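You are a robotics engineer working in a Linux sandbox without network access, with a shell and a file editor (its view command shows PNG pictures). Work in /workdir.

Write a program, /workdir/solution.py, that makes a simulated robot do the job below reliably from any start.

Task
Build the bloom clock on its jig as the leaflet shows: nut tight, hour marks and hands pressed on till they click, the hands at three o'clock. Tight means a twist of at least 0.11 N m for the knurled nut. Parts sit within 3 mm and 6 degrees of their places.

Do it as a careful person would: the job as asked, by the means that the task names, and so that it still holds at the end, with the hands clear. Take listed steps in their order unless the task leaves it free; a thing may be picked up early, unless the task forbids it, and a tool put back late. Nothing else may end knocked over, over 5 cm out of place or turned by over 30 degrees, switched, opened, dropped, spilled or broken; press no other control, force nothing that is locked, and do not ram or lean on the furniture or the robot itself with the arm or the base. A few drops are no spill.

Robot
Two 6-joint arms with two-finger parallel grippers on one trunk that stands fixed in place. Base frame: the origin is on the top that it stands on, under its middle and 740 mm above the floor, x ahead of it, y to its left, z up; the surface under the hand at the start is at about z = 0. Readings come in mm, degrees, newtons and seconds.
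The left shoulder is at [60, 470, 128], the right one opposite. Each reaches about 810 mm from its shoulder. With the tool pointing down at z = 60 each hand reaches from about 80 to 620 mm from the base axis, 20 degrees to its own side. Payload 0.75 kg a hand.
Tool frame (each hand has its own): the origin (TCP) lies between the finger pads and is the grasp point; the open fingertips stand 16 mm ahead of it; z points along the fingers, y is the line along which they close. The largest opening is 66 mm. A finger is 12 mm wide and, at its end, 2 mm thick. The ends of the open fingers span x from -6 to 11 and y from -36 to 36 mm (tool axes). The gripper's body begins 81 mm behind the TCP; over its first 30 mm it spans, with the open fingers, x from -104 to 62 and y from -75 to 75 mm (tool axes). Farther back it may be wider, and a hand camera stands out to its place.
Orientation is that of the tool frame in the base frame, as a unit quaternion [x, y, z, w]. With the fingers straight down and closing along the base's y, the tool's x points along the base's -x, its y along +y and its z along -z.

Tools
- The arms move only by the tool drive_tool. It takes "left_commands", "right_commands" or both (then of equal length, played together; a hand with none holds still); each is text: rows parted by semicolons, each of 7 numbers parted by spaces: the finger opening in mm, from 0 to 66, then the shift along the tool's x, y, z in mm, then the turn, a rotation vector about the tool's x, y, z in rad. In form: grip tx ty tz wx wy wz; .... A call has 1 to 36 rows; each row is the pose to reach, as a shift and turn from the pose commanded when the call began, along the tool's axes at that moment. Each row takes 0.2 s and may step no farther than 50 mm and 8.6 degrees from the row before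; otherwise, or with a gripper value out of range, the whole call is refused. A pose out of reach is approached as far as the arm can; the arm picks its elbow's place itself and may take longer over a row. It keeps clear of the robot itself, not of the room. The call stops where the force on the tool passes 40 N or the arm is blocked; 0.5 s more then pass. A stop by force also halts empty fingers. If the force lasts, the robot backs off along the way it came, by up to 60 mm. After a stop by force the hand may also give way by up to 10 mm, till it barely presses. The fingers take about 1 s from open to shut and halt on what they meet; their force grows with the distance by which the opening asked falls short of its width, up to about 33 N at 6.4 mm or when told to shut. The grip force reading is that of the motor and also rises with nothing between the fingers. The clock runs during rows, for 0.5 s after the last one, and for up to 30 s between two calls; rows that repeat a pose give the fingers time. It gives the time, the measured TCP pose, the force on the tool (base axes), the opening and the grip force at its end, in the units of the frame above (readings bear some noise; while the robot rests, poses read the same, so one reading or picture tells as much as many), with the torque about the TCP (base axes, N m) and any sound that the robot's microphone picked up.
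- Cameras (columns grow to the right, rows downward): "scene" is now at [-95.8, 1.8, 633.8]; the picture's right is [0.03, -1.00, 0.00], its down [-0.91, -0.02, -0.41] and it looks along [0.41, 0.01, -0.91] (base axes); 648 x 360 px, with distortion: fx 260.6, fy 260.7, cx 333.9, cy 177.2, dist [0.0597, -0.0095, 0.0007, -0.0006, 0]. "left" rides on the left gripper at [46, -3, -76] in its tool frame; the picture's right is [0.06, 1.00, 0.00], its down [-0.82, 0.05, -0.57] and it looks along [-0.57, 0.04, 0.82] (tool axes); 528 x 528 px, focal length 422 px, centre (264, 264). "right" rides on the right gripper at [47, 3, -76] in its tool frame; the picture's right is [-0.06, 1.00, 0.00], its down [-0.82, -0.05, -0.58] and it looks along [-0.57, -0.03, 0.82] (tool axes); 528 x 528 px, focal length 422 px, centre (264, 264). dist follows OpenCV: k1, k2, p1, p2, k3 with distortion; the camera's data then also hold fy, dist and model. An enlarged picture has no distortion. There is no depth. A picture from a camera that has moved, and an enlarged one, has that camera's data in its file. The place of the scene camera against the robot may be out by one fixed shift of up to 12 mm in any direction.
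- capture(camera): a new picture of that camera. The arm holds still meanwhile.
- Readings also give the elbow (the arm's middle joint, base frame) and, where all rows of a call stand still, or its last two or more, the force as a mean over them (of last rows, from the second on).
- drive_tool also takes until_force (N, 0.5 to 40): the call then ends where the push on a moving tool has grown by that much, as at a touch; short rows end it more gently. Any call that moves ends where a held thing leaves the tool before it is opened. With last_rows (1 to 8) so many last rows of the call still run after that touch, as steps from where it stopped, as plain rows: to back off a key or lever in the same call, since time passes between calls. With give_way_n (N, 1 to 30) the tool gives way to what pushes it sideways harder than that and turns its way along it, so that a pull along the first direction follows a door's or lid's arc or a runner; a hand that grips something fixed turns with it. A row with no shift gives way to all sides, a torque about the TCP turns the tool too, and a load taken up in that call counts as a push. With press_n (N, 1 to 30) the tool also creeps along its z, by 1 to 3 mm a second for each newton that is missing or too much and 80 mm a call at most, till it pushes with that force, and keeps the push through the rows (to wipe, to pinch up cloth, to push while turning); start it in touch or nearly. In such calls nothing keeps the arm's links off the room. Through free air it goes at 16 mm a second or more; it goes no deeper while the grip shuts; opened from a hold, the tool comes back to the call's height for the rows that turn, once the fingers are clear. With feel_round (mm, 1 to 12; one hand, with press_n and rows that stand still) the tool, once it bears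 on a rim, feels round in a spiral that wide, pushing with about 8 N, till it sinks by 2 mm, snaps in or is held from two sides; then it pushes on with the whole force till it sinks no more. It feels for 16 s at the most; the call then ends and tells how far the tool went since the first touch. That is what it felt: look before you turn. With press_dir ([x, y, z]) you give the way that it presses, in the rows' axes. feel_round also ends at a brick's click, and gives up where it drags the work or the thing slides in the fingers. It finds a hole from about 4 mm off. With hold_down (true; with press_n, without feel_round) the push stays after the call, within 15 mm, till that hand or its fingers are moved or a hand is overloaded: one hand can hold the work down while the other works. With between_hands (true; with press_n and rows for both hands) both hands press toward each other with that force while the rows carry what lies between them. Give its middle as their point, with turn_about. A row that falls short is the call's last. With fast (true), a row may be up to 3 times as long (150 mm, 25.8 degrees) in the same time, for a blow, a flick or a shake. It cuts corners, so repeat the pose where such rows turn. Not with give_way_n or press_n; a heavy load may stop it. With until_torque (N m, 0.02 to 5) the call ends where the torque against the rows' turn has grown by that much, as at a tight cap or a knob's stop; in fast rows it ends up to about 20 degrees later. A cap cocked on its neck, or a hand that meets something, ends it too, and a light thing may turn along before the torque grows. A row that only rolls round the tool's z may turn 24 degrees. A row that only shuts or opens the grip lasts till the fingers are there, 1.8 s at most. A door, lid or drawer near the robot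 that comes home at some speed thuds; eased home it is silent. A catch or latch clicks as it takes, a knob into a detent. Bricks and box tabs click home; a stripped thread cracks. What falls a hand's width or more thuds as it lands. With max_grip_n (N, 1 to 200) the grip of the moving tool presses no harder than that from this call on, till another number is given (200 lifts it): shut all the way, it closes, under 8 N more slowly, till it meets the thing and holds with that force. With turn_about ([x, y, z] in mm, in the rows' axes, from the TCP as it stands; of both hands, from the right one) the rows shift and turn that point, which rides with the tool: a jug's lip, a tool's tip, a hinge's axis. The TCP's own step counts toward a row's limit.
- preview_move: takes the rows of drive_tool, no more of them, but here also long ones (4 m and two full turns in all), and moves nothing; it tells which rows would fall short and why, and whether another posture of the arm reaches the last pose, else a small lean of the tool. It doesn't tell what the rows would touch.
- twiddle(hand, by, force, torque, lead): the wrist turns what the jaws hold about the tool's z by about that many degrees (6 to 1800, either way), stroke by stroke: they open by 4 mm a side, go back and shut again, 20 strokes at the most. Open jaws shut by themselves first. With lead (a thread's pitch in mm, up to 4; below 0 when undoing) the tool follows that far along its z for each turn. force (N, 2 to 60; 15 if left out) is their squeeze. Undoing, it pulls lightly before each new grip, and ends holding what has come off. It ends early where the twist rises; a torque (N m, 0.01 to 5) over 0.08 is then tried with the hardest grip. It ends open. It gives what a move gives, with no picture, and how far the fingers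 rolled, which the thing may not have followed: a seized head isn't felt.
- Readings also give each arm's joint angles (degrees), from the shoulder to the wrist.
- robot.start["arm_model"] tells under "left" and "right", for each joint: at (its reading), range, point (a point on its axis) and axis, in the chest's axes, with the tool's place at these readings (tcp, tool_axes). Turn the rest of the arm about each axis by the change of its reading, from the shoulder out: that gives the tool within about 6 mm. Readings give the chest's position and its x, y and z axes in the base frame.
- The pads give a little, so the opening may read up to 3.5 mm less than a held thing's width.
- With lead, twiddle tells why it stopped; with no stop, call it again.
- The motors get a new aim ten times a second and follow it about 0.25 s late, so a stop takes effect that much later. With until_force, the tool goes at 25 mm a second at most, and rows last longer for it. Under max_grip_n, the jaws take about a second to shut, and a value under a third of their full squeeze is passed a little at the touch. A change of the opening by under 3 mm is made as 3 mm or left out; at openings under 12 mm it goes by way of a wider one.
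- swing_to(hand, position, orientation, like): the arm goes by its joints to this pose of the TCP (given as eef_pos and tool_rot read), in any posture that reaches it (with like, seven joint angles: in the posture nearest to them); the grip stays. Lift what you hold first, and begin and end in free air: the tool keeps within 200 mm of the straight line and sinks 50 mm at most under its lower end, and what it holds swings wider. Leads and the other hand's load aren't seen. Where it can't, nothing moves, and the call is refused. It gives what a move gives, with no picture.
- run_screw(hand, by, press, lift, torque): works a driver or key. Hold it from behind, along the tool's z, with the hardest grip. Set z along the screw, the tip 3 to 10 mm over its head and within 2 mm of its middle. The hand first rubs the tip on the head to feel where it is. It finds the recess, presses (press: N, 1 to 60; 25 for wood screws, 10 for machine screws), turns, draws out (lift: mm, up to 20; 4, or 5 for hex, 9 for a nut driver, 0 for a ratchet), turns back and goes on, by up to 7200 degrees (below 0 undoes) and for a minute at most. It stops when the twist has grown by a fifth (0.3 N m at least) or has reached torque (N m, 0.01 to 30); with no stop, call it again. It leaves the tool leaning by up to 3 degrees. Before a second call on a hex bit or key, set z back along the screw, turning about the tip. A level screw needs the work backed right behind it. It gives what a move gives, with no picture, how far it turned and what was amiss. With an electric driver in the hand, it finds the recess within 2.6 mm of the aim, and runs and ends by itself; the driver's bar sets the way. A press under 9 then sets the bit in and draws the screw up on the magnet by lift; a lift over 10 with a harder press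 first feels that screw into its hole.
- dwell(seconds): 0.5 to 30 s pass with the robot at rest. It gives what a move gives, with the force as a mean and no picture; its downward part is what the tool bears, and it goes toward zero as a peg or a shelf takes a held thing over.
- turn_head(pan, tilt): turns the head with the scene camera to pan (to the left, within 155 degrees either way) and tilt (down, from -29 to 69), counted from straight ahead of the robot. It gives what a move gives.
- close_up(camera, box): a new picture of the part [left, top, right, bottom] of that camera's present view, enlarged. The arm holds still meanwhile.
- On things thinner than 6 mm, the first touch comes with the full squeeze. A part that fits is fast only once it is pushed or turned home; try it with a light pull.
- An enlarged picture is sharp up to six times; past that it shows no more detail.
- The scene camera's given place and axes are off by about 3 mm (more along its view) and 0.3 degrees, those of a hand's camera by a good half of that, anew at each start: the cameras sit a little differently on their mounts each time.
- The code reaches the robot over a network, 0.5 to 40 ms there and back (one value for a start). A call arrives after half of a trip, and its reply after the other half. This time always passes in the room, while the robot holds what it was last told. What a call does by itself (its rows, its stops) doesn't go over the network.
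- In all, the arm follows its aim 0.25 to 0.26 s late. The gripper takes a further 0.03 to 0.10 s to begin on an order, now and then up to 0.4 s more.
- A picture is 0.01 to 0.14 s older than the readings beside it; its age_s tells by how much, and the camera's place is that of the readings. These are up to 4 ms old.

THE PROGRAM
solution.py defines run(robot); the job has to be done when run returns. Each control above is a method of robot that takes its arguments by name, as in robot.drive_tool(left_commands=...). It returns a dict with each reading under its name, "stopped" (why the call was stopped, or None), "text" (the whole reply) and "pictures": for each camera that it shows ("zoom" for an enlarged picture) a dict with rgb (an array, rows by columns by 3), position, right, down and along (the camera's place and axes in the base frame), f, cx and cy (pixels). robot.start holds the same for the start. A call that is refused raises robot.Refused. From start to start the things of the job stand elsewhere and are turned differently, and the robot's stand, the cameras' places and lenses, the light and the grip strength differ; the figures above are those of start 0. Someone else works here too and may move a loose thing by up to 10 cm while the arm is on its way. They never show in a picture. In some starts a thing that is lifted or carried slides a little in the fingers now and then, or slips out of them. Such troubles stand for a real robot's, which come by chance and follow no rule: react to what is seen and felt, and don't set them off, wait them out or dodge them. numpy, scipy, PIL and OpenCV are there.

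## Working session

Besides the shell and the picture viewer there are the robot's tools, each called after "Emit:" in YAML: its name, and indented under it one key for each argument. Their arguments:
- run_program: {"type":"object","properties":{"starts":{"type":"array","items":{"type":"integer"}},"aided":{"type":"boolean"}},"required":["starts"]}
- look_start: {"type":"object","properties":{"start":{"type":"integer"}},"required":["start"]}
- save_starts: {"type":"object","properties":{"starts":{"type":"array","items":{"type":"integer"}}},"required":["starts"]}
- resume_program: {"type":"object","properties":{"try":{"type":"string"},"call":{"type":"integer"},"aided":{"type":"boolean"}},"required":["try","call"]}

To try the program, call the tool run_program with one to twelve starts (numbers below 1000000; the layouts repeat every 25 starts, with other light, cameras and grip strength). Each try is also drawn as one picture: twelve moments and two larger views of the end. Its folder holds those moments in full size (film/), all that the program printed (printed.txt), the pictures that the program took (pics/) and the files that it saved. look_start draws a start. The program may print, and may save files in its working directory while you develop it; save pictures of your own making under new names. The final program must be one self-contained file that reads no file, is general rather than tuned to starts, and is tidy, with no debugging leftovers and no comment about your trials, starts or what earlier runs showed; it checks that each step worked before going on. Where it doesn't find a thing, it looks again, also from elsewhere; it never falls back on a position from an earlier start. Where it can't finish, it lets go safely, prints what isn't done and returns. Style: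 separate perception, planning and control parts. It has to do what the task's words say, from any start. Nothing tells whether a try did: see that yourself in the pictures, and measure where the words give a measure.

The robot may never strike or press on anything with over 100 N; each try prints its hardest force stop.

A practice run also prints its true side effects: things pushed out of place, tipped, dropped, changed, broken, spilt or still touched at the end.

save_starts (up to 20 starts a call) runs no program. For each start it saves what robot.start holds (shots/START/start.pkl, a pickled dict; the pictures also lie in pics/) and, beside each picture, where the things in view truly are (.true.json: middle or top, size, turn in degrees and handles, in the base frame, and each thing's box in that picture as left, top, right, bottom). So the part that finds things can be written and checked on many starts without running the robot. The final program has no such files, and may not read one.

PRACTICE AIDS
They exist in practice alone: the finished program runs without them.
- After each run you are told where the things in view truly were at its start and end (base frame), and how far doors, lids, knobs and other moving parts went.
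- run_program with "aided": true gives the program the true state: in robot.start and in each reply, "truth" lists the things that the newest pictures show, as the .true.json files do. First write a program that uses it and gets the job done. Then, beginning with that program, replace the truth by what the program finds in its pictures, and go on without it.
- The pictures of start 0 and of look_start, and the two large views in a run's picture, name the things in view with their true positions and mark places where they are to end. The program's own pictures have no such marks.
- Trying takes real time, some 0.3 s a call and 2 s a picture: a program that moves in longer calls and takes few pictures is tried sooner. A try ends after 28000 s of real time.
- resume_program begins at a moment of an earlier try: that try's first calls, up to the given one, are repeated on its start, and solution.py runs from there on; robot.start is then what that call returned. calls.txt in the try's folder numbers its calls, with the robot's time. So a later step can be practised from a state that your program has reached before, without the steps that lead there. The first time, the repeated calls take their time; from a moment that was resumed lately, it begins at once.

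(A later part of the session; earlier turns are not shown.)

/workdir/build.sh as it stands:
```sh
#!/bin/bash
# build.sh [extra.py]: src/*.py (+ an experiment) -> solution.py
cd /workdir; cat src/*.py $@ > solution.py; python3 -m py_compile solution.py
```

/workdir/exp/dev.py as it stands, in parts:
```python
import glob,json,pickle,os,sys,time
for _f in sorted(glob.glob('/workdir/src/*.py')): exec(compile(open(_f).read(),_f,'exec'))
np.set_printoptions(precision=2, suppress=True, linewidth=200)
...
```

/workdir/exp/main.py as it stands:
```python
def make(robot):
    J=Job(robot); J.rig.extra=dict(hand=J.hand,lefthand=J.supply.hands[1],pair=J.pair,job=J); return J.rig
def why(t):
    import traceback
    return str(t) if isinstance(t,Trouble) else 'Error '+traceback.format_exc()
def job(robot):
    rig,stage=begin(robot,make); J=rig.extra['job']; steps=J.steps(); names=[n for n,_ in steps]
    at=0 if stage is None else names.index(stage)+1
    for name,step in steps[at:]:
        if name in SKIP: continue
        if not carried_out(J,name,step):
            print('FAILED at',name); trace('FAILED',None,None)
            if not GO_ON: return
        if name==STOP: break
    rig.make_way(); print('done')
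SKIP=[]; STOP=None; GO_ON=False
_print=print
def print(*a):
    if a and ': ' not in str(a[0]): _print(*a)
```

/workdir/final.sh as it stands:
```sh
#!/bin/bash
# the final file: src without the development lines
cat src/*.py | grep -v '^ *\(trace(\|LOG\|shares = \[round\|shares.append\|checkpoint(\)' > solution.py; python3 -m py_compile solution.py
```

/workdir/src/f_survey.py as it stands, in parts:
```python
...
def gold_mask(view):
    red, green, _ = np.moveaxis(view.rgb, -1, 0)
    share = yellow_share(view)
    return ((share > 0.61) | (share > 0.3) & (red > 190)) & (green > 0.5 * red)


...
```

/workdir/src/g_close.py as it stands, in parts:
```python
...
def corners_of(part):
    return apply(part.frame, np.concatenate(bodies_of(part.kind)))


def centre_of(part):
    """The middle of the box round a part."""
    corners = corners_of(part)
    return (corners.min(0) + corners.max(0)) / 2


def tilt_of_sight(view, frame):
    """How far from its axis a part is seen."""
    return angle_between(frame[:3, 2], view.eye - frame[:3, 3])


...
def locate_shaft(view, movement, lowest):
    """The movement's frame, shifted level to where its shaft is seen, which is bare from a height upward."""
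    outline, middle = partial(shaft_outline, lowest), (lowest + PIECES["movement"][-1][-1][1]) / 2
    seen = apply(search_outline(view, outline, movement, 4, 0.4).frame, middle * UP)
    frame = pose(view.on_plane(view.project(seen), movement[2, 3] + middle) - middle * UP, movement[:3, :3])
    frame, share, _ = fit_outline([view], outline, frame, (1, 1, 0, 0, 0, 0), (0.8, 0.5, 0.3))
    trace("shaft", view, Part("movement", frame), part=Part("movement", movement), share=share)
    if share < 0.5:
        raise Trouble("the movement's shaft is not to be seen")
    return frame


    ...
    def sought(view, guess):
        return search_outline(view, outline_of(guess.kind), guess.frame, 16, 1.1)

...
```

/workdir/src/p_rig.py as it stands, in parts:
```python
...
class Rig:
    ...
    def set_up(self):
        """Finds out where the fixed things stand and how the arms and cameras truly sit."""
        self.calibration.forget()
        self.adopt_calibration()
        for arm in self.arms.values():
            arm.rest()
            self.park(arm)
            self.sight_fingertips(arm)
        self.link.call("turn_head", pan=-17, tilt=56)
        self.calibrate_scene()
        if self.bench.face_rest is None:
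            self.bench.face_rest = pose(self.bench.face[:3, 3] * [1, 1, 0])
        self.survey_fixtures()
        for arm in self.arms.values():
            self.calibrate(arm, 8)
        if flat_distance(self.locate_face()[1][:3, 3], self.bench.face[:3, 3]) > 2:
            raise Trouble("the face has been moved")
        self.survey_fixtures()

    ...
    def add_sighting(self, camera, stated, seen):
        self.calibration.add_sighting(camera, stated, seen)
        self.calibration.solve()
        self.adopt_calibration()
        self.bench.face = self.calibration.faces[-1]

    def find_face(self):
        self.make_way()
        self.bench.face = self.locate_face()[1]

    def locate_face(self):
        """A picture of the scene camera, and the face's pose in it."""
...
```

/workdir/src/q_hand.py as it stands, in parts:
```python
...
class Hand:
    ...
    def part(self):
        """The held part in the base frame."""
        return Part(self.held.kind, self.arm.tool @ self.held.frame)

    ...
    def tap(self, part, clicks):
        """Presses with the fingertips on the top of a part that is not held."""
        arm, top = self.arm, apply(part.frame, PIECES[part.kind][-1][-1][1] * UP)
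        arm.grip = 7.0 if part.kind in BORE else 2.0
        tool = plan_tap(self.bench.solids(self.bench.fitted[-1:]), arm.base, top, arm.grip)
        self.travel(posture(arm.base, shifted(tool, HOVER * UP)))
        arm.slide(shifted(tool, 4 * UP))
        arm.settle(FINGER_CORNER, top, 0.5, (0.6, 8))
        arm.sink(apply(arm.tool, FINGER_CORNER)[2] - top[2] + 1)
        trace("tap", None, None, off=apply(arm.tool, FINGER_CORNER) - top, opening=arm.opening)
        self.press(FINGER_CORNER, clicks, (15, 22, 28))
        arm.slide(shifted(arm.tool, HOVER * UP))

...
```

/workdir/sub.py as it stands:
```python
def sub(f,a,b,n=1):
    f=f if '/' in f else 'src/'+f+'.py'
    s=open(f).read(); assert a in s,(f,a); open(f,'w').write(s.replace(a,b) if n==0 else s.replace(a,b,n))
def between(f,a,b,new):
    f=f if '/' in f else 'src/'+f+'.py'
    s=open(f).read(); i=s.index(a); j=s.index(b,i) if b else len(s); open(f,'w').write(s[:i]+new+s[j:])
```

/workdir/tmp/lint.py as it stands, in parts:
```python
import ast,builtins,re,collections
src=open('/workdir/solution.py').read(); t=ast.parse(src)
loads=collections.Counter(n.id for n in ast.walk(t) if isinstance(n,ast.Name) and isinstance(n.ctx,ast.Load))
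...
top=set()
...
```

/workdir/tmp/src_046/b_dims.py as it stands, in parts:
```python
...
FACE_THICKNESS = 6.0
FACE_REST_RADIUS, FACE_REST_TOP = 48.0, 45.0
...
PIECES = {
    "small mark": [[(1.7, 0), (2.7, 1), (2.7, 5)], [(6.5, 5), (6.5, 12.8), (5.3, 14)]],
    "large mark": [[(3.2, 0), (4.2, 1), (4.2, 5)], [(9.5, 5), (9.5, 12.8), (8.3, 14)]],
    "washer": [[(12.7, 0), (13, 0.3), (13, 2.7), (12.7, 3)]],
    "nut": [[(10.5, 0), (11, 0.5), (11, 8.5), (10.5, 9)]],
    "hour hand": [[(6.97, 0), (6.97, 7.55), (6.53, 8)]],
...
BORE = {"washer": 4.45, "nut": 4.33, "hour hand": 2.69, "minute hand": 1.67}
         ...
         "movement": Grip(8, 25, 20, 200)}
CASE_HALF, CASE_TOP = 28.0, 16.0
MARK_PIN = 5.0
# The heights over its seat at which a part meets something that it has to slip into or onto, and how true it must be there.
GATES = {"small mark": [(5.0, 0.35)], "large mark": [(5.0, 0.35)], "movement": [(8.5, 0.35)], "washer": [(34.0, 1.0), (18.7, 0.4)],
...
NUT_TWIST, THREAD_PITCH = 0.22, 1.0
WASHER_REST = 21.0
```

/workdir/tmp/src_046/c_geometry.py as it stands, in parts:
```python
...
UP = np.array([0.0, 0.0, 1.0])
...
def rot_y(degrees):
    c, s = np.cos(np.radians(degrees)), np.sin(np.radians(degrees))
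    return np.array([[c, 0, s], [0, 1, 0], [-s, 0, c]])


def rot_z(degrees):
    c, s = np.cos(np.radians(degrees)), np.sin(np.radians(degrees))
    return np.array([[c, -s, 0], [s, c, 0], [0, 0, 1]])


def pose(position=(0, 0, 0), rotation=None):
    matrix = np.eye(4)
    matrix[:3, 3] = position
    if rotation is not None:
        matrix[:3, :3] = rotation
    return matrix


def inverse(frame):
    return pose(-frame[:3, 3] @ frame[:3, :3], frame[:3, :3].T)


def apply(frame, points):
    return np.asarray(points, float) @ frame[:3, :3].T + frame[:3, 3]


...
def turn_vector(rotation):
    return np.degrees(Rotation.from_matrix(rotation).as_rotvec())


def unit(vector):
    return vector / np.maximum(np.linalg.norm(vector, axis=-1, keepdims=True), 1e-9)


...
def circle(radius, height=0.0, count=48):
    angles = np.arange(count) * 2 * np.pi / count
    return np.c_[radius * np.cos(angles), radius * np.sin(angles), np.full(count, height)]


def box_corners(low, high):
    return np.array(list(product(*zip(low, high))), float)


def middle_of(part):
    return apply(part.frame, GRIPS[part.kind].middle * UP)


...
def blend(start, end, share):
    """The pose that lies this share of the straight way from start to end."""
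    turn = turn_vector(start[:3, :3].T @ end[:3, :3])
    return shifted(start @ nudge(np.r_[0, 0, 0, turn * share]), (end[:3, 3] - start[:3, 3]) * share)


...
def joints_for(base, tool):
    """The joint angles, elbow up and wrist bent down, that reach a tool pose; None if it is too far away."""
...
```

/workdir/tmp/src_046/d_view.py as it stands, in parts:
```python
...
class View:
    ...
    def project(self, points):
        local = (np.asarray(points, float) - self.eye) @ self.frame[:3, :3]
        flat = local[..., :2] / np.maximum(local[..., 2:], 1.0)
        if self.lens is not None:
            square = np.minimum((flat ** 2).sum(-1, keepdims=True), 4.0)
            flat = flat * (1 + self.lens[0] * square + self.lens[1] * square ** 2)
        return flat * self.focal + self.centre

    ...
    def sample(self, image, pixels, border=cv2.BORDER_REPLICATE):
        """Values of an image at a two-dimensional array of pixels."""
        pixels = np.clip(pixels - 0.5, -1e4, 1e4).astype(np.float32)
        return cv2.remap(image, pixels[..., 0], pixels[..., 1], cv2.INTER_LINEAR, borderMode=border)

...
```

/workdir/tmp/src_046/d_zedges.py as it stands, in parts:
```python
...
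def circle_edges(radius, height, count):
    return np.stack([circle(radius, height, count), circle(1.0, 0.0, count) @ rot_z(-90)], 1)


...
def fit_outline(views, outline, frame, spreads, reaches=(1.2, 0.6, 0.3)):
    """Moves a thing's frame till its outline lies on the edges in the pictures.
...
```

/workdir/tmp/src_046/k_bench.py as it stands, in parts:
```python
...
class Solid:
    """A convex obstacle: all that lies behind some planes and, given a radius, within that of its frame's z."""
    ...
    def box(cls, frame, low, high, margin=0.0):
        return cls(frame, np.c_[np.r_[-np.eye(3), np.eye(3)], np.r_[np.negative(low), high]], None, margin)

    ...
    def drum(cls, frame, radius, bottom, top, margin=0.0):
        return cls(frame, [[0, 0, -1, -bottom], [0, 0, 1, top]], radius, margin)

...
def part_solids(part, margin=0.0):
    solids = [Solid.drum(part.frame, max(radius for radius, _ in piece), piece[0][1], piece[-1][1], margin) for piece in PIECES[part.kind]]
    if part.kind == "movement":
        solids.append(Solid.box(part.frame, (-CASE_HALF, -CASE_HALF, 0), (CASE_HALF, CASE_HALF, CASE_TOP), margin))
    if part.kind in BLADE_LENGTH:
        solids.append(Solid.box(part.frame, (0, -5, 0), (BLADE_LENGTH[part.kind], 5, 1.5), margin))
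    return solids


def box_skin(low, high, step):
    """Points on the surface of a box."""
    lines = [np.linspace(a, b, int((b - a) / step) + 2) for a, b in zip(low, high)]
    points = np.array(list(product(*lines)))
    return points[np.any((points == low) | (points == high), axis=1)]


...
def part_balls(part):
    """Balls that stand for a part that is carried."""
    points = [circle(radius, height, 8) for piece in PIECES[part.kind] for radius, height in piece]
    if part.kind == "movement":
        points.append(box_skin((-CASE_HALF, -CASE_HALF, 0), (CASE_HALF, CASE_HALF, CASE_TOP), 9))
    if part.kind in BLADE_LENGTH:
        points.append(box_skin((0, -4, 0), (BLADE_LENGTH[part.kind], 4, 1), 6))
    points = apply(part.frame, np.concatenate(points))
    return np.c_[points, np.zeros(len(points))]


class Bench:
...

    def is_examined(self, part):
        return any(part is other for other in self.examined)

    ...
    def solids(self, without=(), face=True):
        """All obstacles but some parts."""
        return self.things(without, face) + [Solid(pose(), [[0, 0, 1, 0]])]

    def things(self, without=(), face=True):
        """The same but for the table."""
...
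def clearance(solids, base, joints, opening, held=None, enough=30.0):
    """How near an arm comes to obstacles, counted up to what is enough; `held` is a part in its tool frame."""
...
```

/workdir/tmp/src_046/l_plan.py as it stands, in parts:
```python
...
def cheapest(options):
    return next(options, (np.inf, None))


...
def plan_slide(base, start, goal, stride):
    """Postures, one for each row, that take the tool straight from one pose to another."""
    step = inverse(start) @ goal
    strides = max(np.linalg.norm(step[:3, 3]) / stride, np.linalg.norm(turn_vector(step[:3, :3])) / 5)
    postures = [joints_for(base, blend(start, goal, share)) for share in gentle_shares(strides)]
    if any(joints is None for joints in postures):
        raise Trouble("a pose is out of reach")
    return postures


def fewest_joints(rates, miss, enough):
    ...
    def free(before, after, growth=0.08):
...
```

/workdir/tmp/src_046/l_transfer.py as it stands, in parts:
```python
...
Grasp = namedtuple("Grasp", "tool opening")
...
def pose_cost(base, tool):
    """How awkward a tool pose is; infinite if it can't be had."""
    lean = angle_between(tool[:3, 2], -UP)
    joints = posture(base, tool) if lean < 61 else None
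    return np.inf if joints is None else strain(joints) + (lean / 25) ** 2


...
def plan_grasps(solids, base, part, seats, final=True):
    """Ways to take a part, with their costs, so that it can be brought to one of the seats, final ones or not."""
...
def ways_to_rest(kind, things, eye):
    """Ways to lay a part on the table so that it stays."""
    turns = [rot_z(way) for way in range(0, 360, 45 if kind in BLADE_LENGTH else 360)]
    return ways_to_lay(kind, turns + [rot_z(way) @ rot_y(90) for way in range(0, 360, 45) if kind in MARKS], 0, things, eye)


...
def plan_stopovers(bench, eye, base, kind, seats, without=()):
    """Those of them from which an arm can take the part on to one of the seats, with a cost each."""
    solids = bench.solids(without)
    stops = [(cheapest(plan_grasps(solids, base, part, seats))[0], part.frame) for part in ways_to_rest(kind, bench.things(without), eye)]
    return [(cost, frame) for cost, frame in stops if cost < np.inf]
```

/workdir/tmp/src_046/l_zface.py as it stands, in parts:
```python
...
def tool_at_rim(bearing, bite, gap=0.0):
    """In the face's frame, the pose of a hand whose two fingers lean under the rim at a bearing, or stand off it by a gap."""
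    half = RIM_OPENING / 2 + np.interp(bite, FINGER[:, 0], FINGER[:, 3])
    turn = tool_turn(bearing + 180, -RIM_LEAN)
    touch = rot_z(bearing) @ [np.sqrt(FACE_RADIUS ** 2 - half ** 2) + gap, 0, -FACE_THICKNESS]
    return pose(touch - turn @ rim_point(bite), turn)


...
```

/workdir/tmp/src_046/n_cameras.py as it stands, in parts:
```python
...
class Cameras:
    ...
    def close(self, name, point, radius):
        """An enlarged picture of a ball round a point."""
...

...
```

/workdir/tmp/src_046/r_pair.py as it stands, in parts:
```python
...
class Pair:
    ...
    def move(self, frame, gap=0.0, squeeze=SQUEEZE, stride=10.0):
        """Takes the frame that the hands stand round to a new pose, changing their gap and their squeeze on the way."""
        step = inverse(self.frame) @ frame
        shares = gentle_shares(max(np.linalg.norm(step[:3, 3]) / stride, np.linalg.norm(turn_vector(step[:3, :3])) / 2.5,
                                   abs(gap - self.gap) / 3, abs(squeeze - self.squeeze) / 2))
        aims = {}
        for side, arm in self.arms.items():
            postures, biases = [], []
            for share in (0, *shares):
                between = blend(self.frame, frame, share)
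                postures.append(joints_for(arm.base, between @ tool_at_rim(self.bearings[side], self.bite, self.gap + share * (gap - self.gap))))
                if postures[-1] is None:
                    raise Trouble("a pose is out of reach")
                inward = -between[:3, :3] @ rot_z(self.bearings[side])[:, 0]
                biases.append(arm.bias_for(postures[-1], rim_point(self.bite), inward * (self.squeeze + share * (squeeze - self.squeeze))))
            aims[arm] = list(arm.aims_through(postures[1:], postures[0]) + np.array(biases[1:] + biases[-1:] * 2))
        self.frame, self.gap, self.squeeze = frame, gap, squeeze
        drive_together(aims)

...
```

```bash
cd /workdir; cat > tmp/ed.py <<'EOF'
import sys; sys.path.insert(0,'/workdir')
from sub import *
sub('k_bench','''    def is_examined(self, part):''','''    def note_face(self, face):
        """Where the face is seen on its stand, that tells the stand's place too."""
        self.face = face
        if abs(face[2, 3] - FACE_THICKNESS - FACE_REST_TOP) < 6:
            self.face_rest = pose(face[:3, 3] * [1, 1, 0])

    def is_examined(self, part):''')
sub('p_rig','''        if self.bench.face_rest is None:
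            self.bench.face_rest = pose(self.bench.face[:3, 3] * [1, 1, 0])
''','')
sub('p_rig','''self.bench.face = self.calibration.faces[-1]''','''self.bench.note_face(self.calibration.faces[-1])''')
sub('p_rig','''self.bench.face = self.locate_face()[1]''','''self.bench.note_face(self.locate_face()[1])''')
sub('b_dims','''WASHER_REST = 21.0


''','''WASHER_REST = 21.0
''')
EOF
python3 tmp/ed.py; ./final.sh; python3 tmp/lint.py; awk 'length>135 {print FILENAME": "$0}' src/*.py | grep -v "trace(\|LOG"; cat src/e_face.py src/j_calibration.py
```

```text
unused top ['run']
unused attrs set()
finger_outline unused ['frame']  
move unused [] UNDEFINED ['SQUEEZE']
long [(939, 142), (1074, 141), (1097, 148), (1125, 145), (1340, 141), (1667, 145), (2024, 147), (2512, 145), (2558, 154)]
blank3 [707]
[]
src/g_close.py:     return np.concatenate([box_corners(np.subtract(inset, (CASE_HALF, CASE_HALF, 0)), np.subtract((CASE_HALF, CASE_HALF, CASE_TOP), inset))
src/g_close.py:     creases = [(view.rgb, np.r_[circle_edges(BORE[kind], top, 16), circle_edges(radius, top, 20)])] if tilt_of_sight(view, frame) < 80 else []
src/g_close.py:         axes = [rot_z(way) @ rot_y(tilt) for tilt in tilts for way in np.linspace(0, 360, int(24 * np.sin(np.radians(tilt))) + 1, False)]
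src/g_close.py:     if kind != "movement" and 2.5 < abs(free.frame[2, 3] - fit.frame[2, 3]) and free.frame[2, 3] > -1.5 and free.share > max(fit.share, 0.8):
src/g_close.py:     both = sorted(((guess.kind, [fit, sought(views[1], guess)]) for fit, guess in first[:150]), key=lambda item: -sum(fit.share for fit in item[1]))
src/g_close.py:         golden = view.sample(gold_mask(view).astype(np.float32), view.project(apply(frame, circle(3, PIECES[part.kind][1][-1][1])))[None]).mean()
src/k_bench.py:     solids = [Solid.drum(part.frame, max(radius for radius, _ in piece), piece[0][1], piece[-1][1], margin) for piece in PIECES[part.kind]]
src/k_bench.py:             solids += [Solid(self.jig, [[0, 1, 0, WALL_Y]], margin=10), Solid(self.jig, [[0, -1, 0, -NEIGHBOUR_Y], [0, 0, 1, 25]], margin=5),
src/l_plan.py:         kept.append(next(index for index in range(len(way) - 1, kept[-1], -1) if index == kept[-1] + 1 or free(way[kept[-1]], way[index])))
src/l_plan.py:     for distance, bearing, slant, roll in product((230, 330, 450, 600), (-50, -20, 0, 20, 50), (10, 30, 45, 57), (-100, -45, 0, 45, 100)):
src/l_transfer.py:     if any(joints is None for joints in postures) or any(clearance(solids, base, joints, opening + 2, None, 1) < 0.5 for joints in postures[1:]):
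src/l_transfer.py:     options = [(cost + extra, (spin, pitch, GRIPS[kind].width + gap)) for cost, spin, pitch in poses for gap, extra in ((12, 0), (6, 2))]
src/l_transfer.py:             options.append((cost + pose_cost(base, tool) + abs(aside) - gap / 3, Grasp(inverse(part.frame) @ tool, np.ptp(across) + gap)))
src/l_transfer.py:     stops = [(cheapest(plan_grasps(solids, base, part, seats))[0], part.frame) for part in ways_to_rest(kind, bench.things(without), eye)]
src/m_arm.py:         sizes.append([max(np.linalg.norm(step[:3, 3]) / 48, np.linalg.norm(turn_vector(step[:3, :3])) / most) for step, most in zip(steps, turns)])
src/p_rig.py:         tool, share, _ = fit_outline(views, partial(finger_outline, arm.opening), arm.tool, (3, 3, 3, 0, 0, 0), (4, 2.5, 1.2, 0.6, 0.3))
src/q_hand.py:         return self.rig.cameras.close(self.side, centre_of(part), np.linalg.norm(corners_of(part) - centre_of(part), axis=1).max() + spare)
src/r_pair.py:                 postures.append(joints_for(arm.base, between @ tool_at_rim(self.bearings[side], self.bite, self.gap + share * (gap - self.gap))))
src/r_pair.py:                 biases.append(arm.bias_for(postures[-1], rim_point(self.bite), inward * (self.squeeze + share * (squeeze - self.squeeze))))
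src/r_pair.py:             if flat_distance(self.face[:3, 3], goal[:3, 3]) < within and np.linalg.norm(turn_vector(self.face[:3, :3] @ goal[:3, :3].T)) < 1 + within / 2:
src/s_job.py:         if np.linalg.norm(pair.face[:3, 3] - seat[:3, 3]) > 2.5 or np.linalg.norm(turn_vector(seat[:3, :3].T @ pair.face[:3, :3])) > 3.5:

# ======================================================================================
# Perception: the painted face
# ======================================================================================

def ring_image(view):
    return view.channel(0, 1.25, -1)


def search_face(view, guess, reach, variants):
    """Tries variants of a guessed pose, each shifted within reach; gives that at which most hour rings show."""
    per_mm, margin = 1.5, int(reach * 1.5)
    flat = view.flatten(ring_image(view), guess, reach + 100, per_mm)
    answers = {}
    for size, radii in RING_RADII.items():
        answer = np.clip(cv2.filter2D(flat, -1, ring_kernel(*radii, 1.3, per_mm)), -5, 20)
        answers[size] = cv2.GaussianBlur(cv2.dilate(answer, np.ones((3, 3))), (0, 0), 1.0)
    eye, best = apply(inverse(guess), view.eye), (-np.inf,)
    for variant in variants:
        rays = apply(inverse(guess) @ variant, HOUR_HOLES) - eye
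        cells = np.round(per_mm * np.clip(eye - rays * eye[2] / rays[:, 2:], -99, 99)[:, :2]).astype(int) + len(flat) // 2
        total = sum(answers[size][row - margin:row + margin + 1, column - margin:column + margin + 1]
                    for size, (row, column) in zip(HOUR_SIZE, cells))
        place, score = peak(total)
        if score > best[0]:
            best = (score, shifted(variant, guess[:3, :2] @ place / per_mm))
    return best[1]


def face_variants(view, guess, turns, tilts=(0,), scales=(1,)):
    """A guessed pose turned about its axis, tilted toward the camera, and moved along the line of sight."""
    sight = guess[:3, 3] - view.eye
    across = unit(np.cross(sight, UP))
    return [pose(view.eye + scale * sight, nudge(np.r_[0, 0, 0, tilt * across])[:3, :3] @ guess[:3, :3] @ rot_z(turn))
            for turn in turns for tilt in tilts for scale in scales]


def find_rings(view, face, hours, reach):
    """Pixels and strengths of the hour rings, each within reach of where the face's pose puts it."""
    image, pixels, strengths = ring_image(view), [], []
    per_mm = 4.0
    if view.scale(face[:3, 3]) > 1.5 * per_mm:
        per_mm = view.scale(face[:3, 3]) / 1.4
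    for hour in hours:
        kernel = ring_kernel(*RING_RADII[HOUR_SIZE[hour]], 1.3, per_mm)
        hole = face @ pose(HOUR_HOLES[hour])
        patch = view.flatten(image, hole, len(kernel) // 2 / per_mm + reach, per_mm)
        place, strength = peak(cv2.matchTemplate(patch, kernel, cv2.TM_CCORR))
        pixels.append(view.project(apply(hole, [*place / per_mm, 0])))
        rim = apply(hole, circle(RING_RADII[HOUR_SIZE[hour]][1] + 0.5, 0, 8) + [*place / per_mm, 0])
        strengths.append(strength if view.shows(view.project(rim), 2).all() and not view.hidden(rim).any() else 0.0)
    return np.array(pixels), np.array(strengths)


def fit_face(view, face, least=6, reaches=(5, 2, 1)):
    """The face's pose from its hour rings, given a guess within a few mm; None if too few show."""
    hours = np.arange(12)
    for reach in reaches:
        pixels, strengths = find_rings(view, face, hours, reach)
        clear = strengths > max(10.0, 0.55 * np.sort(strengths)[-4])
        if clear.sum() < least:
            return None
        scale = view.scale(face[:3, 3])

        def misses(change):
            return (view.project(apply(face @ nudge(change), HOUR_HOLES[clear])) - pixels[clear]).ravel() / scale

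        fit = least_squares(misses, np.zeros(6), loss="cauchy", f_scale=0.08 * reach ** 1.5)
        face = face @ nudge(fit.x)
    return face if (np.hypot(*fit.fun.reshape(-1, 2).T) < 0.3).sum() >= least else None


def locate_hole(view, face, hour):
    """Where an hour's hole is: the likeliest point on the line of sight to its ring."""
    (pixel,), (strength,) = find_rings(view, face, [hour], 4)
    if strength < 10:
        raise Trouble("an hour's hole is not to be seen")
    ray = view.ray(pixel)
    weighted = ray * [1, 1, 4]
    return view.eye + ray * ((apply(face, HOUR_HOLES[hour]) - view.eye) @ weighted) / (ray @ weighted)


def face_upright(view, face):
    """Turns the face's frame by quarters till its x points to twelve, by the pink in the painting."""
    angles = -3.0 * (np.arange(120) - 2)
    points = np.array([[rot_z(angle)[:, 0] * radius for angle in angles] for radius in (62, 65, 83, 86)])
    pink = view.sample(view.channel(1, 0, -1), view.project(apply(face, points))).mean(0).reshape(24, 5).mean(1)
    likeness = [np.corrcoef(np.roll(pink, -6 * quarter), PINKNESS)[0, 1] for quarter in range(4)]
    return face @ pose(rotation=rot_z(-90 * int(np.argmax(likeness)))) if max(likeness) > 0.5 else None


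def spot_face(view, around, reach):
    """The middle of the face's ring of purple paint, to about a centimetre."""
    middle, per_mm = pose(around), 0.5
    red, green, blue = np.moveaxis(view.flatten(view.rgb, middle, reach + FACE_RADIUS, per_mm), -1, 0)
    paint = ((red > 1.3 * green + 3) & (blue > 1.15 * green + 2)).astype(np.float32)
    place, score = peak(cv2.filter2D(paint, -1, ring_kernel(55, FACE_RADIUS, 15, per_mm)))
    return apply(middle, [*place / per_mm, 0]) if score > 0.2 else None



# ======================================================================================
# Calibration: where the arms and the cameras truly are
# ======================================================================================

Sighting = namedtuple("Sighting", "camera stated seen place")


class Calibration:
    """The errors of the joints' readings, the arms' bases and the cameras, fitted to sightings of the face and of the fingertips."""

    # How large the errors may be: of each arm's joints, of its base, of its camera, and of the scene camera.
    SPREADS = np.array([[2.5] * 6] * 2 + [[3.5, 3.5, 1.5, 0.35, 0.35, 0.05]] * 2 + [[1.2, 1.2, 2, 0.25, 0.25, 0.25]] * 2
                       + [[8, 8, 8, 0.3, 0.3, 0.3]])

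    def __init__(self, mount_turns):
        self.stated_mounts = {side: pose(CAMERA_PLACE[side], mount_turns[side]) for side in SHOULDER}
        self.forget()

    def forget(self):
        self.errors = np.zeros_like(self.SPREADS)
        self.offsets, self.bases, self.mounts = self.meaning(self.errors)
        self.fingertips = {}
        self.faces = []
        self.heights = []
        self.sightings = []

    def meaning(self, errors):
        """Each arm's true joint angles less its read ones, its base, and each camera's pose in its tool's or stated frame."""
        bases = {side: pose(SHOULDER[side]) @ nudge(error) for side, error in zip(SHOULDER, errors[2:])}
        mounts = {side: self.stated_mounts[side] @ nudge(error) for side, error in zip(SHOULDER, errors[4:])}
        return dict(zip(SHOULDER, errors)), bases, {**mounts, "scene": nudge(errors[6])}

    def add_face(self, face, height):
        """Starts a new place at which the face lies still, with its painted side at a known height."""
        self.faces.append(face)
        self.heights.append(height)

    def add_sighting(self, camera, stated, seen):
        """The face's pose as a camera sees it; `stated` is the scene camera's stated pose, or an arm's read joints."""
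        self.sightings.append(Sighting(camera, stated, seen, len(self.faces) - 1))

    def add_fingertips(self, side, seen):
        """The point between the fingertips as that hand's camera sees it."""
        self.fingertips[side] = seen

    def solve(self):
        """Fits everything anew; gives each sighting's miss in units of its expected scatter."""
        def unpack(values):
            errors, changes = np.split(values.reshape(-1, 6), [len(self.errors)])
            return errors, [face @ nudge(change) for face, change in zip(self.faces, changes)]

        def misses(values):
            errors, faces = unpack(values)
            offsets, bases, mounts = self.meaning(errors)
            result = []
            for camera, stated, seen, place in self.sightings:
                carrier = stated if camera == "scene" else tool_pose(bases[camera], stated + offsets[camera])
                expected = inverse(carrier @ mounts[camera]) @ faces[place]
                turn = np.degrees(cv2.Rodrigues(expected[:3, :3] @ seen[:3, :3].T)[0].ravel())
                miss = np.r_[(expected[:3, 3] - seen[:3, 3]) / (0.1 + 0.0006 * seen[2, 3]), turn / 0.08]
                result.append(miss / (1 + (miss @ miss / 40) ** 2) ** 0.125)
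            result += [(apply(mounts[side], seen) - FINGERTIPS) / 0.2 for side, seen in self.fingertips.items()]
            result += [np.r_[face[:2, 2] / 0.002, (face[2, 3] - height) / 0.15] for face, height in zip(faces, self.heights)]
            return np.concatenate(result + [(errors / self.SPREADS).ravel()])

        start = np.r_[self.errors.ravel(), np.zeros(6 * len(self.faces))]
        fit = least_squares(misses, start, method="lm", max_nfev=5 * (len(start) + 1))
        self.errors, self.faces = unpack(fit.x)
        self.offsets, self.bases, self.mounts = self.meaning(self.errors)
        return np.sqrt((fit.fun[:6 * len(self.sightings)].reshape(-1, 6) ** 2).mean(1))
```

```bash
cd /workdir; grep -n "solve()" src/*.py; grep -n "norm(turn_vector" src/*.py | cut -c1-60; cat > tmp/ed.py <<'EOF'
import sys,re,glob; sys.path.insert(0,'/workdir')
from sub import *
sub('c_geometry','''def unit(vector):''','''def turn_size(frame):
    """By how many degrees a frame is turned."""
    return np.linalg.norm(turn_vector(frame[:3, :3]))


def unit(vector):''')
for f in glob.glob('/workdir/src/*.py'):
    if 'c_geometry' in f: continue
    s=open(f).read(); t=re.sub(r'np\.linalg\.norm\(turn_vector\((\w+)\[:3, :3\]\)\)',r'turn_size(\1)',s); t=re.sub(r'\A\n\n\n+','\n\n',t); t=t.rstrip('\n')+'\n'
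    if t!=s: open(f,'w').write(t)
sub('r_pair','''np.linalg.norm(turn_vector(self.face[:3, :3] @ goal[:3, :3].T))''','''turn_size(inverse(goal) @ self.face)''')
sub('s_job','''np.linalg.norm(turn_vector(seat[:3, :3].T @ pair.face[:3, :3]))''','''turn_size(inverse(seat) @ pair.face)''')
sub('j_calibration','''"""Fits everything anew; gives each sighting's miss in units of its expected scatter."""''','''"""Fits everything anew; each miss counts in units of its expected scatter."""''')
sub('j_calibration','''        return np.sqrt((fit.fun[:6 * len(self.sightings)].reshape(-1, 6) ** 2).mean(1))
''','')
sub('g_close','''    return np.concatenate([box_corners(np.subtract(inset, (CASE_HALF, CASE_HALF, 0)), np.subtract((CASE_HALF, CASE_HALF, CASE_TOP), inset))
                           for inset in ((0, 2, 2), (2, 0, 2), (2, 2, 0), (0.6, 0.6, 2), (0.6, 2, 0.6), (2, 0.6, 0.6))])''','''    """The movement's case, with its rounded edges."""
    insets = np.array([(0, 2, 2), (2, 0, 2), (2, 2, 0), (0.6, 0.6, 2), (0.6, 2, 0.6), (2, 0.6, 0.6)])
    return np.concatenate([box_corners(CASE_BOX[0] + inset, CASE_BOX[1] - inset) for inset in insets])''')
sub('b_dims','''CASE_HALF, CASE_TOP = 28.0, 16.0
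''','''CASE_HALF, CASE_TOP = 28.0, 16.0
CASE_BOX = np.array([(-CASE_HALF, -CASE_HALF, 0), (CASE_HALF, CASE_HALF, CASE_TOP)])
''')
sub('k_bench','''Solid.box(part.frame, (-CASE_HALF, -CASE_HALF, 0), (CASE_HALF, CASE_HALF, CASE_TOP), margin)''','''Solid.box(part.frame, *CASE_BOX, margin)''')
sub('k_bench','''box_skin((-CASE_HALF, -CASE_HALF, 0), (CASE_HALF, CASE_HALF, CASE_TOP), 9)''','''box_skin(*CASE_BOX, 9)''')
sub('g_close','''    creases = [(view.rgb, np.r_[circle_edges(BORE[kind], top, 16), circle_edges(radius, top, 20)])] if tilt_of_sight(view, frame) < 80 else []
''','''    rings = np.r_[circle_edges(BORE[kind], top, 16), circle_edges(radius, top, 20)]
    creases = [(view.rgb, rings)] if tilt_of_sight(view, frame) < 80 else []
''')
sub('g_close','''        axes = [rot_z(way) @ rot_y(tilt) for tilt in tilts for way in np.linspace(0, 360, int(24 * np.sin(np.radians(tilt))) + 1, False)]
''','''        axes = [rot_z(way) @ rot_y(tilt) for tilt in tilts
                for way in np.linspace(0, 360, int(24 * np.sin(np.radians(tilt))) + 1, endpoint=False)]
''')
sub('g_close','''    if kind != "movement" and 2.5 < abs(free.frame[2, 3] - fit.frame[2, 3]) and free.frame[2, 3] > -1.5 and free.share > max(fit.share, 0.8):
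        fit = free
    return kind, fit
''','''    on_other_top = abs(free.frame[2, 3] - fit.frame[2, 3]) > 2.5 and free.frame[2, 3] > -1.5
    return kind, free if kind != "movement" and on_other_top and free.share > max(fit.share, 0.8) else fit
''')
sub('g_close','''    both = sorted(((guess.kind, [fit, sought(views[1], guess)]) for fit, guess in first[:150]), key=lambda item: -sum(fit.share for fit in item[1]))
''','''    both = [(guess.kind, [fit, sought(views[1], guess)]) for fit, guess in first[:150]]
    both.sort(key=lambda item: -sum(fit.share for fit in item[1]))
''')
sub('g_close','''        golden = view.sample(gold_mask(view).astype(np.float32), view.project(apply(frame, circle(3, PIECES[part.kind][1][-1][1])))[None]).mean()
''','''        top = view.project(apply(frame, circle(3, height_of(part.kind))))
        golden = view.sample(gold_mask(view).astype(np.float32), top[None]).mean()
''')
sub('c_geometry','''def middle_of(part):''','''def height_of(kind):
    return PIECES[kind][-1][-1][1]


def middle_of(part):''')
sub('q_hand','''PIECES[part.kind][-1][-1][1] * UP''','''height_of(part.kind) * UP''')
sub('g_close','''PIECES["movement"][-1][-1][1]''','''height_of("movement")''')
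sub('k_bench','''    solids = [Solid.drum(part.frame, max(radius for radius, _ in piece), piece[0][1], piece[-1][1], margin) for piece in PIECES[part.kind]]
''','''    solids = [Solid.drum(part.frame, max(radius for radius, _ in piece), piece[0][1], piece[-1][1], margin)
              for piece in PIECES[part.kind]]
''')
sub('k_bench','''margin=10), Solid(self.jig, [[0, -1''','''margin=10),
                       Solid(self.jig, [[0, -1''')
sub('l_plan','''        kept.append(next(index for index in range(len(way) - 1, kept[-1], -1) if index == kept[-1] + 1 or free(way[kept[-1]], way[index])))
''','''        here = kept[-1]
        kept.append(next((index for index in range(len(way) - 1, here + 1, -1) if free(way[here], way[index])), here + 1))
''')
sub('l_plan','''    for distance, bearing, slant, roll in product((230, 330, 450, 600), (-50, -20, 0, 20, 50), (10, 30, 45, 57), (-100, -45, 0, 45, 100)):
''','''    for distance, bearing, slant, roll in product((230, 330, 450, 600), (-50, -20, 0, 20, 50),
                                                  (10, 30, 45, 57), (-100, -45, 0, 45, 100)):
''')
sub('l_transfer','''    if any(joints is None for joints in postures) or any(clearance(solids, base, joints, opening + 2, None, 1) < 0.5 for joints in postures[1:]):
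        return np.inf
''','''    if any(joints is None for joints in postures):
        return np.inf
    if any(clearance(solids, base, joints, opening + 2, None, 1) < 0.5 for joints in postures[1:]):
        return np.inf
''')
sub('l_transfer','''GRIPS[kind].width + gap)) for cost, spin, pitch in poses for gap''','''GRIPS[kind].width + gap))
               for cost, spin, pitch in poses for gap''')
sub('l_transfer','''            options.append((cost + pose_cost(base, tool) + abs(aside) - gap / 3, Grasp(inverse(part.frame) @ tool, np.ptp(across) + gap)))
''','''            grasp = Grasp(inverse(part.frame) @ tool, np.ptp(across) + gap)
            options.append((cost + pose_cost(base, tool) + abs(aside) - gap / 3, grasp))
''')
sub('l_transfer','''    solids = bench.solids(without)
    stops = [(cheapest(plan_grasps(solids, base, part, seats))[0], part.frame) for part in ways_to_rest(kind, bench.things(without), eye)]
''','''    solids, parts = bench.solids(without), ways_to_rest(kind, bench.things(without), eye)
    stops = [(cheapest(plan_grasps(solids, base, part, seats))[0], part.frame) for part in parts]
''')
sub('l_transfer','''"""Those of them from which an arm can take the part on to one of the seats, with a cost each."""''','''"""Ways to lay a part on the table from which an arm can take it on to one of the seats, with a cost each."""''')
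sub('p_rig','''        tool, share, _ = fit_outline(views, partial(finger_outline, arm.opening), arm.tool,''','''        outline = partial(finger_outline, arm.opening)
        tool, share, _ = fit_outline(views, outline, arm.tool,''')
sub('q_hand','''        return self.rig.cameras.close(self.side, centre_of(part), np.linalg.norm(corners_of(part) - centre_of(part), axis=1).max() + spare)
''','''        centre = centre_of(part)
        return self.rig.cameras.close(self.side, centre, np.linalg.norm(corners_of(part) - centre, axis=1).max() + spare)
''')
sub('r_pair','''                between = blend(self.frame, frame, share)
                postures.append(joints_for(arm.base, between @ tool_at_rim(self.bearings[side], self.bite, self.gap + share * (gap - self.gap))))
''','''                between = blend(self.frame, frame, share)
                apart, force = self.gap + share * (gap - self.gap), self.squeeze + share * (squeeze - self.squeeze)
                postures.append(joints_for(arm.base, between @ tool_at_rim(self.bearings[side], self.bite, apart)))
''')
sub('r_pair','''inward * (self.squeeze + share * (squeeze - self.squeeze))))''','''inward * force))''')
EOF
python3 tmp/ed.py; ./final.sh; python3 tmp/lint.py; awk 'length>135 {print FILENAME": "$0}' src/*.py | grep -v "trace(\|LOG"; diff <(cat tmp/src_046/*.py) <(cat src/*.py) | grep -c '^[<>]'; ./build.sh exp/trace.py exp/main.py; cp -r src tmp/src_047
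```

```text
src/p_rig.py:83:        self.calibration.solve()
src/l_plan.py:66:            4 * max(np.linalg.norm(turn_vec
src/l_plan.py:79:    strides = max(np.linalg.norm(step[:3, 3
src/m_arm.py:202:        sizes.append([max(np.linalg.norm(st
src/q_hand.py:96:        return np.linalg.norm(change[:3, 3]
src/r_pair.py:20:        shares = gentle_shares(max(np.linal
src/r_pair.py:74:            if flat_distance(self.face[:3, 
src/s_job.py:203:        if np.linalg.norm(pair.face[:3, 3] 
unused top ['run']
unused attrs set()
finger_outline unused ['frame']  
move unused [] UNDEFINED ['SQUEEZE']
long []
blank3 []
[]
163
```

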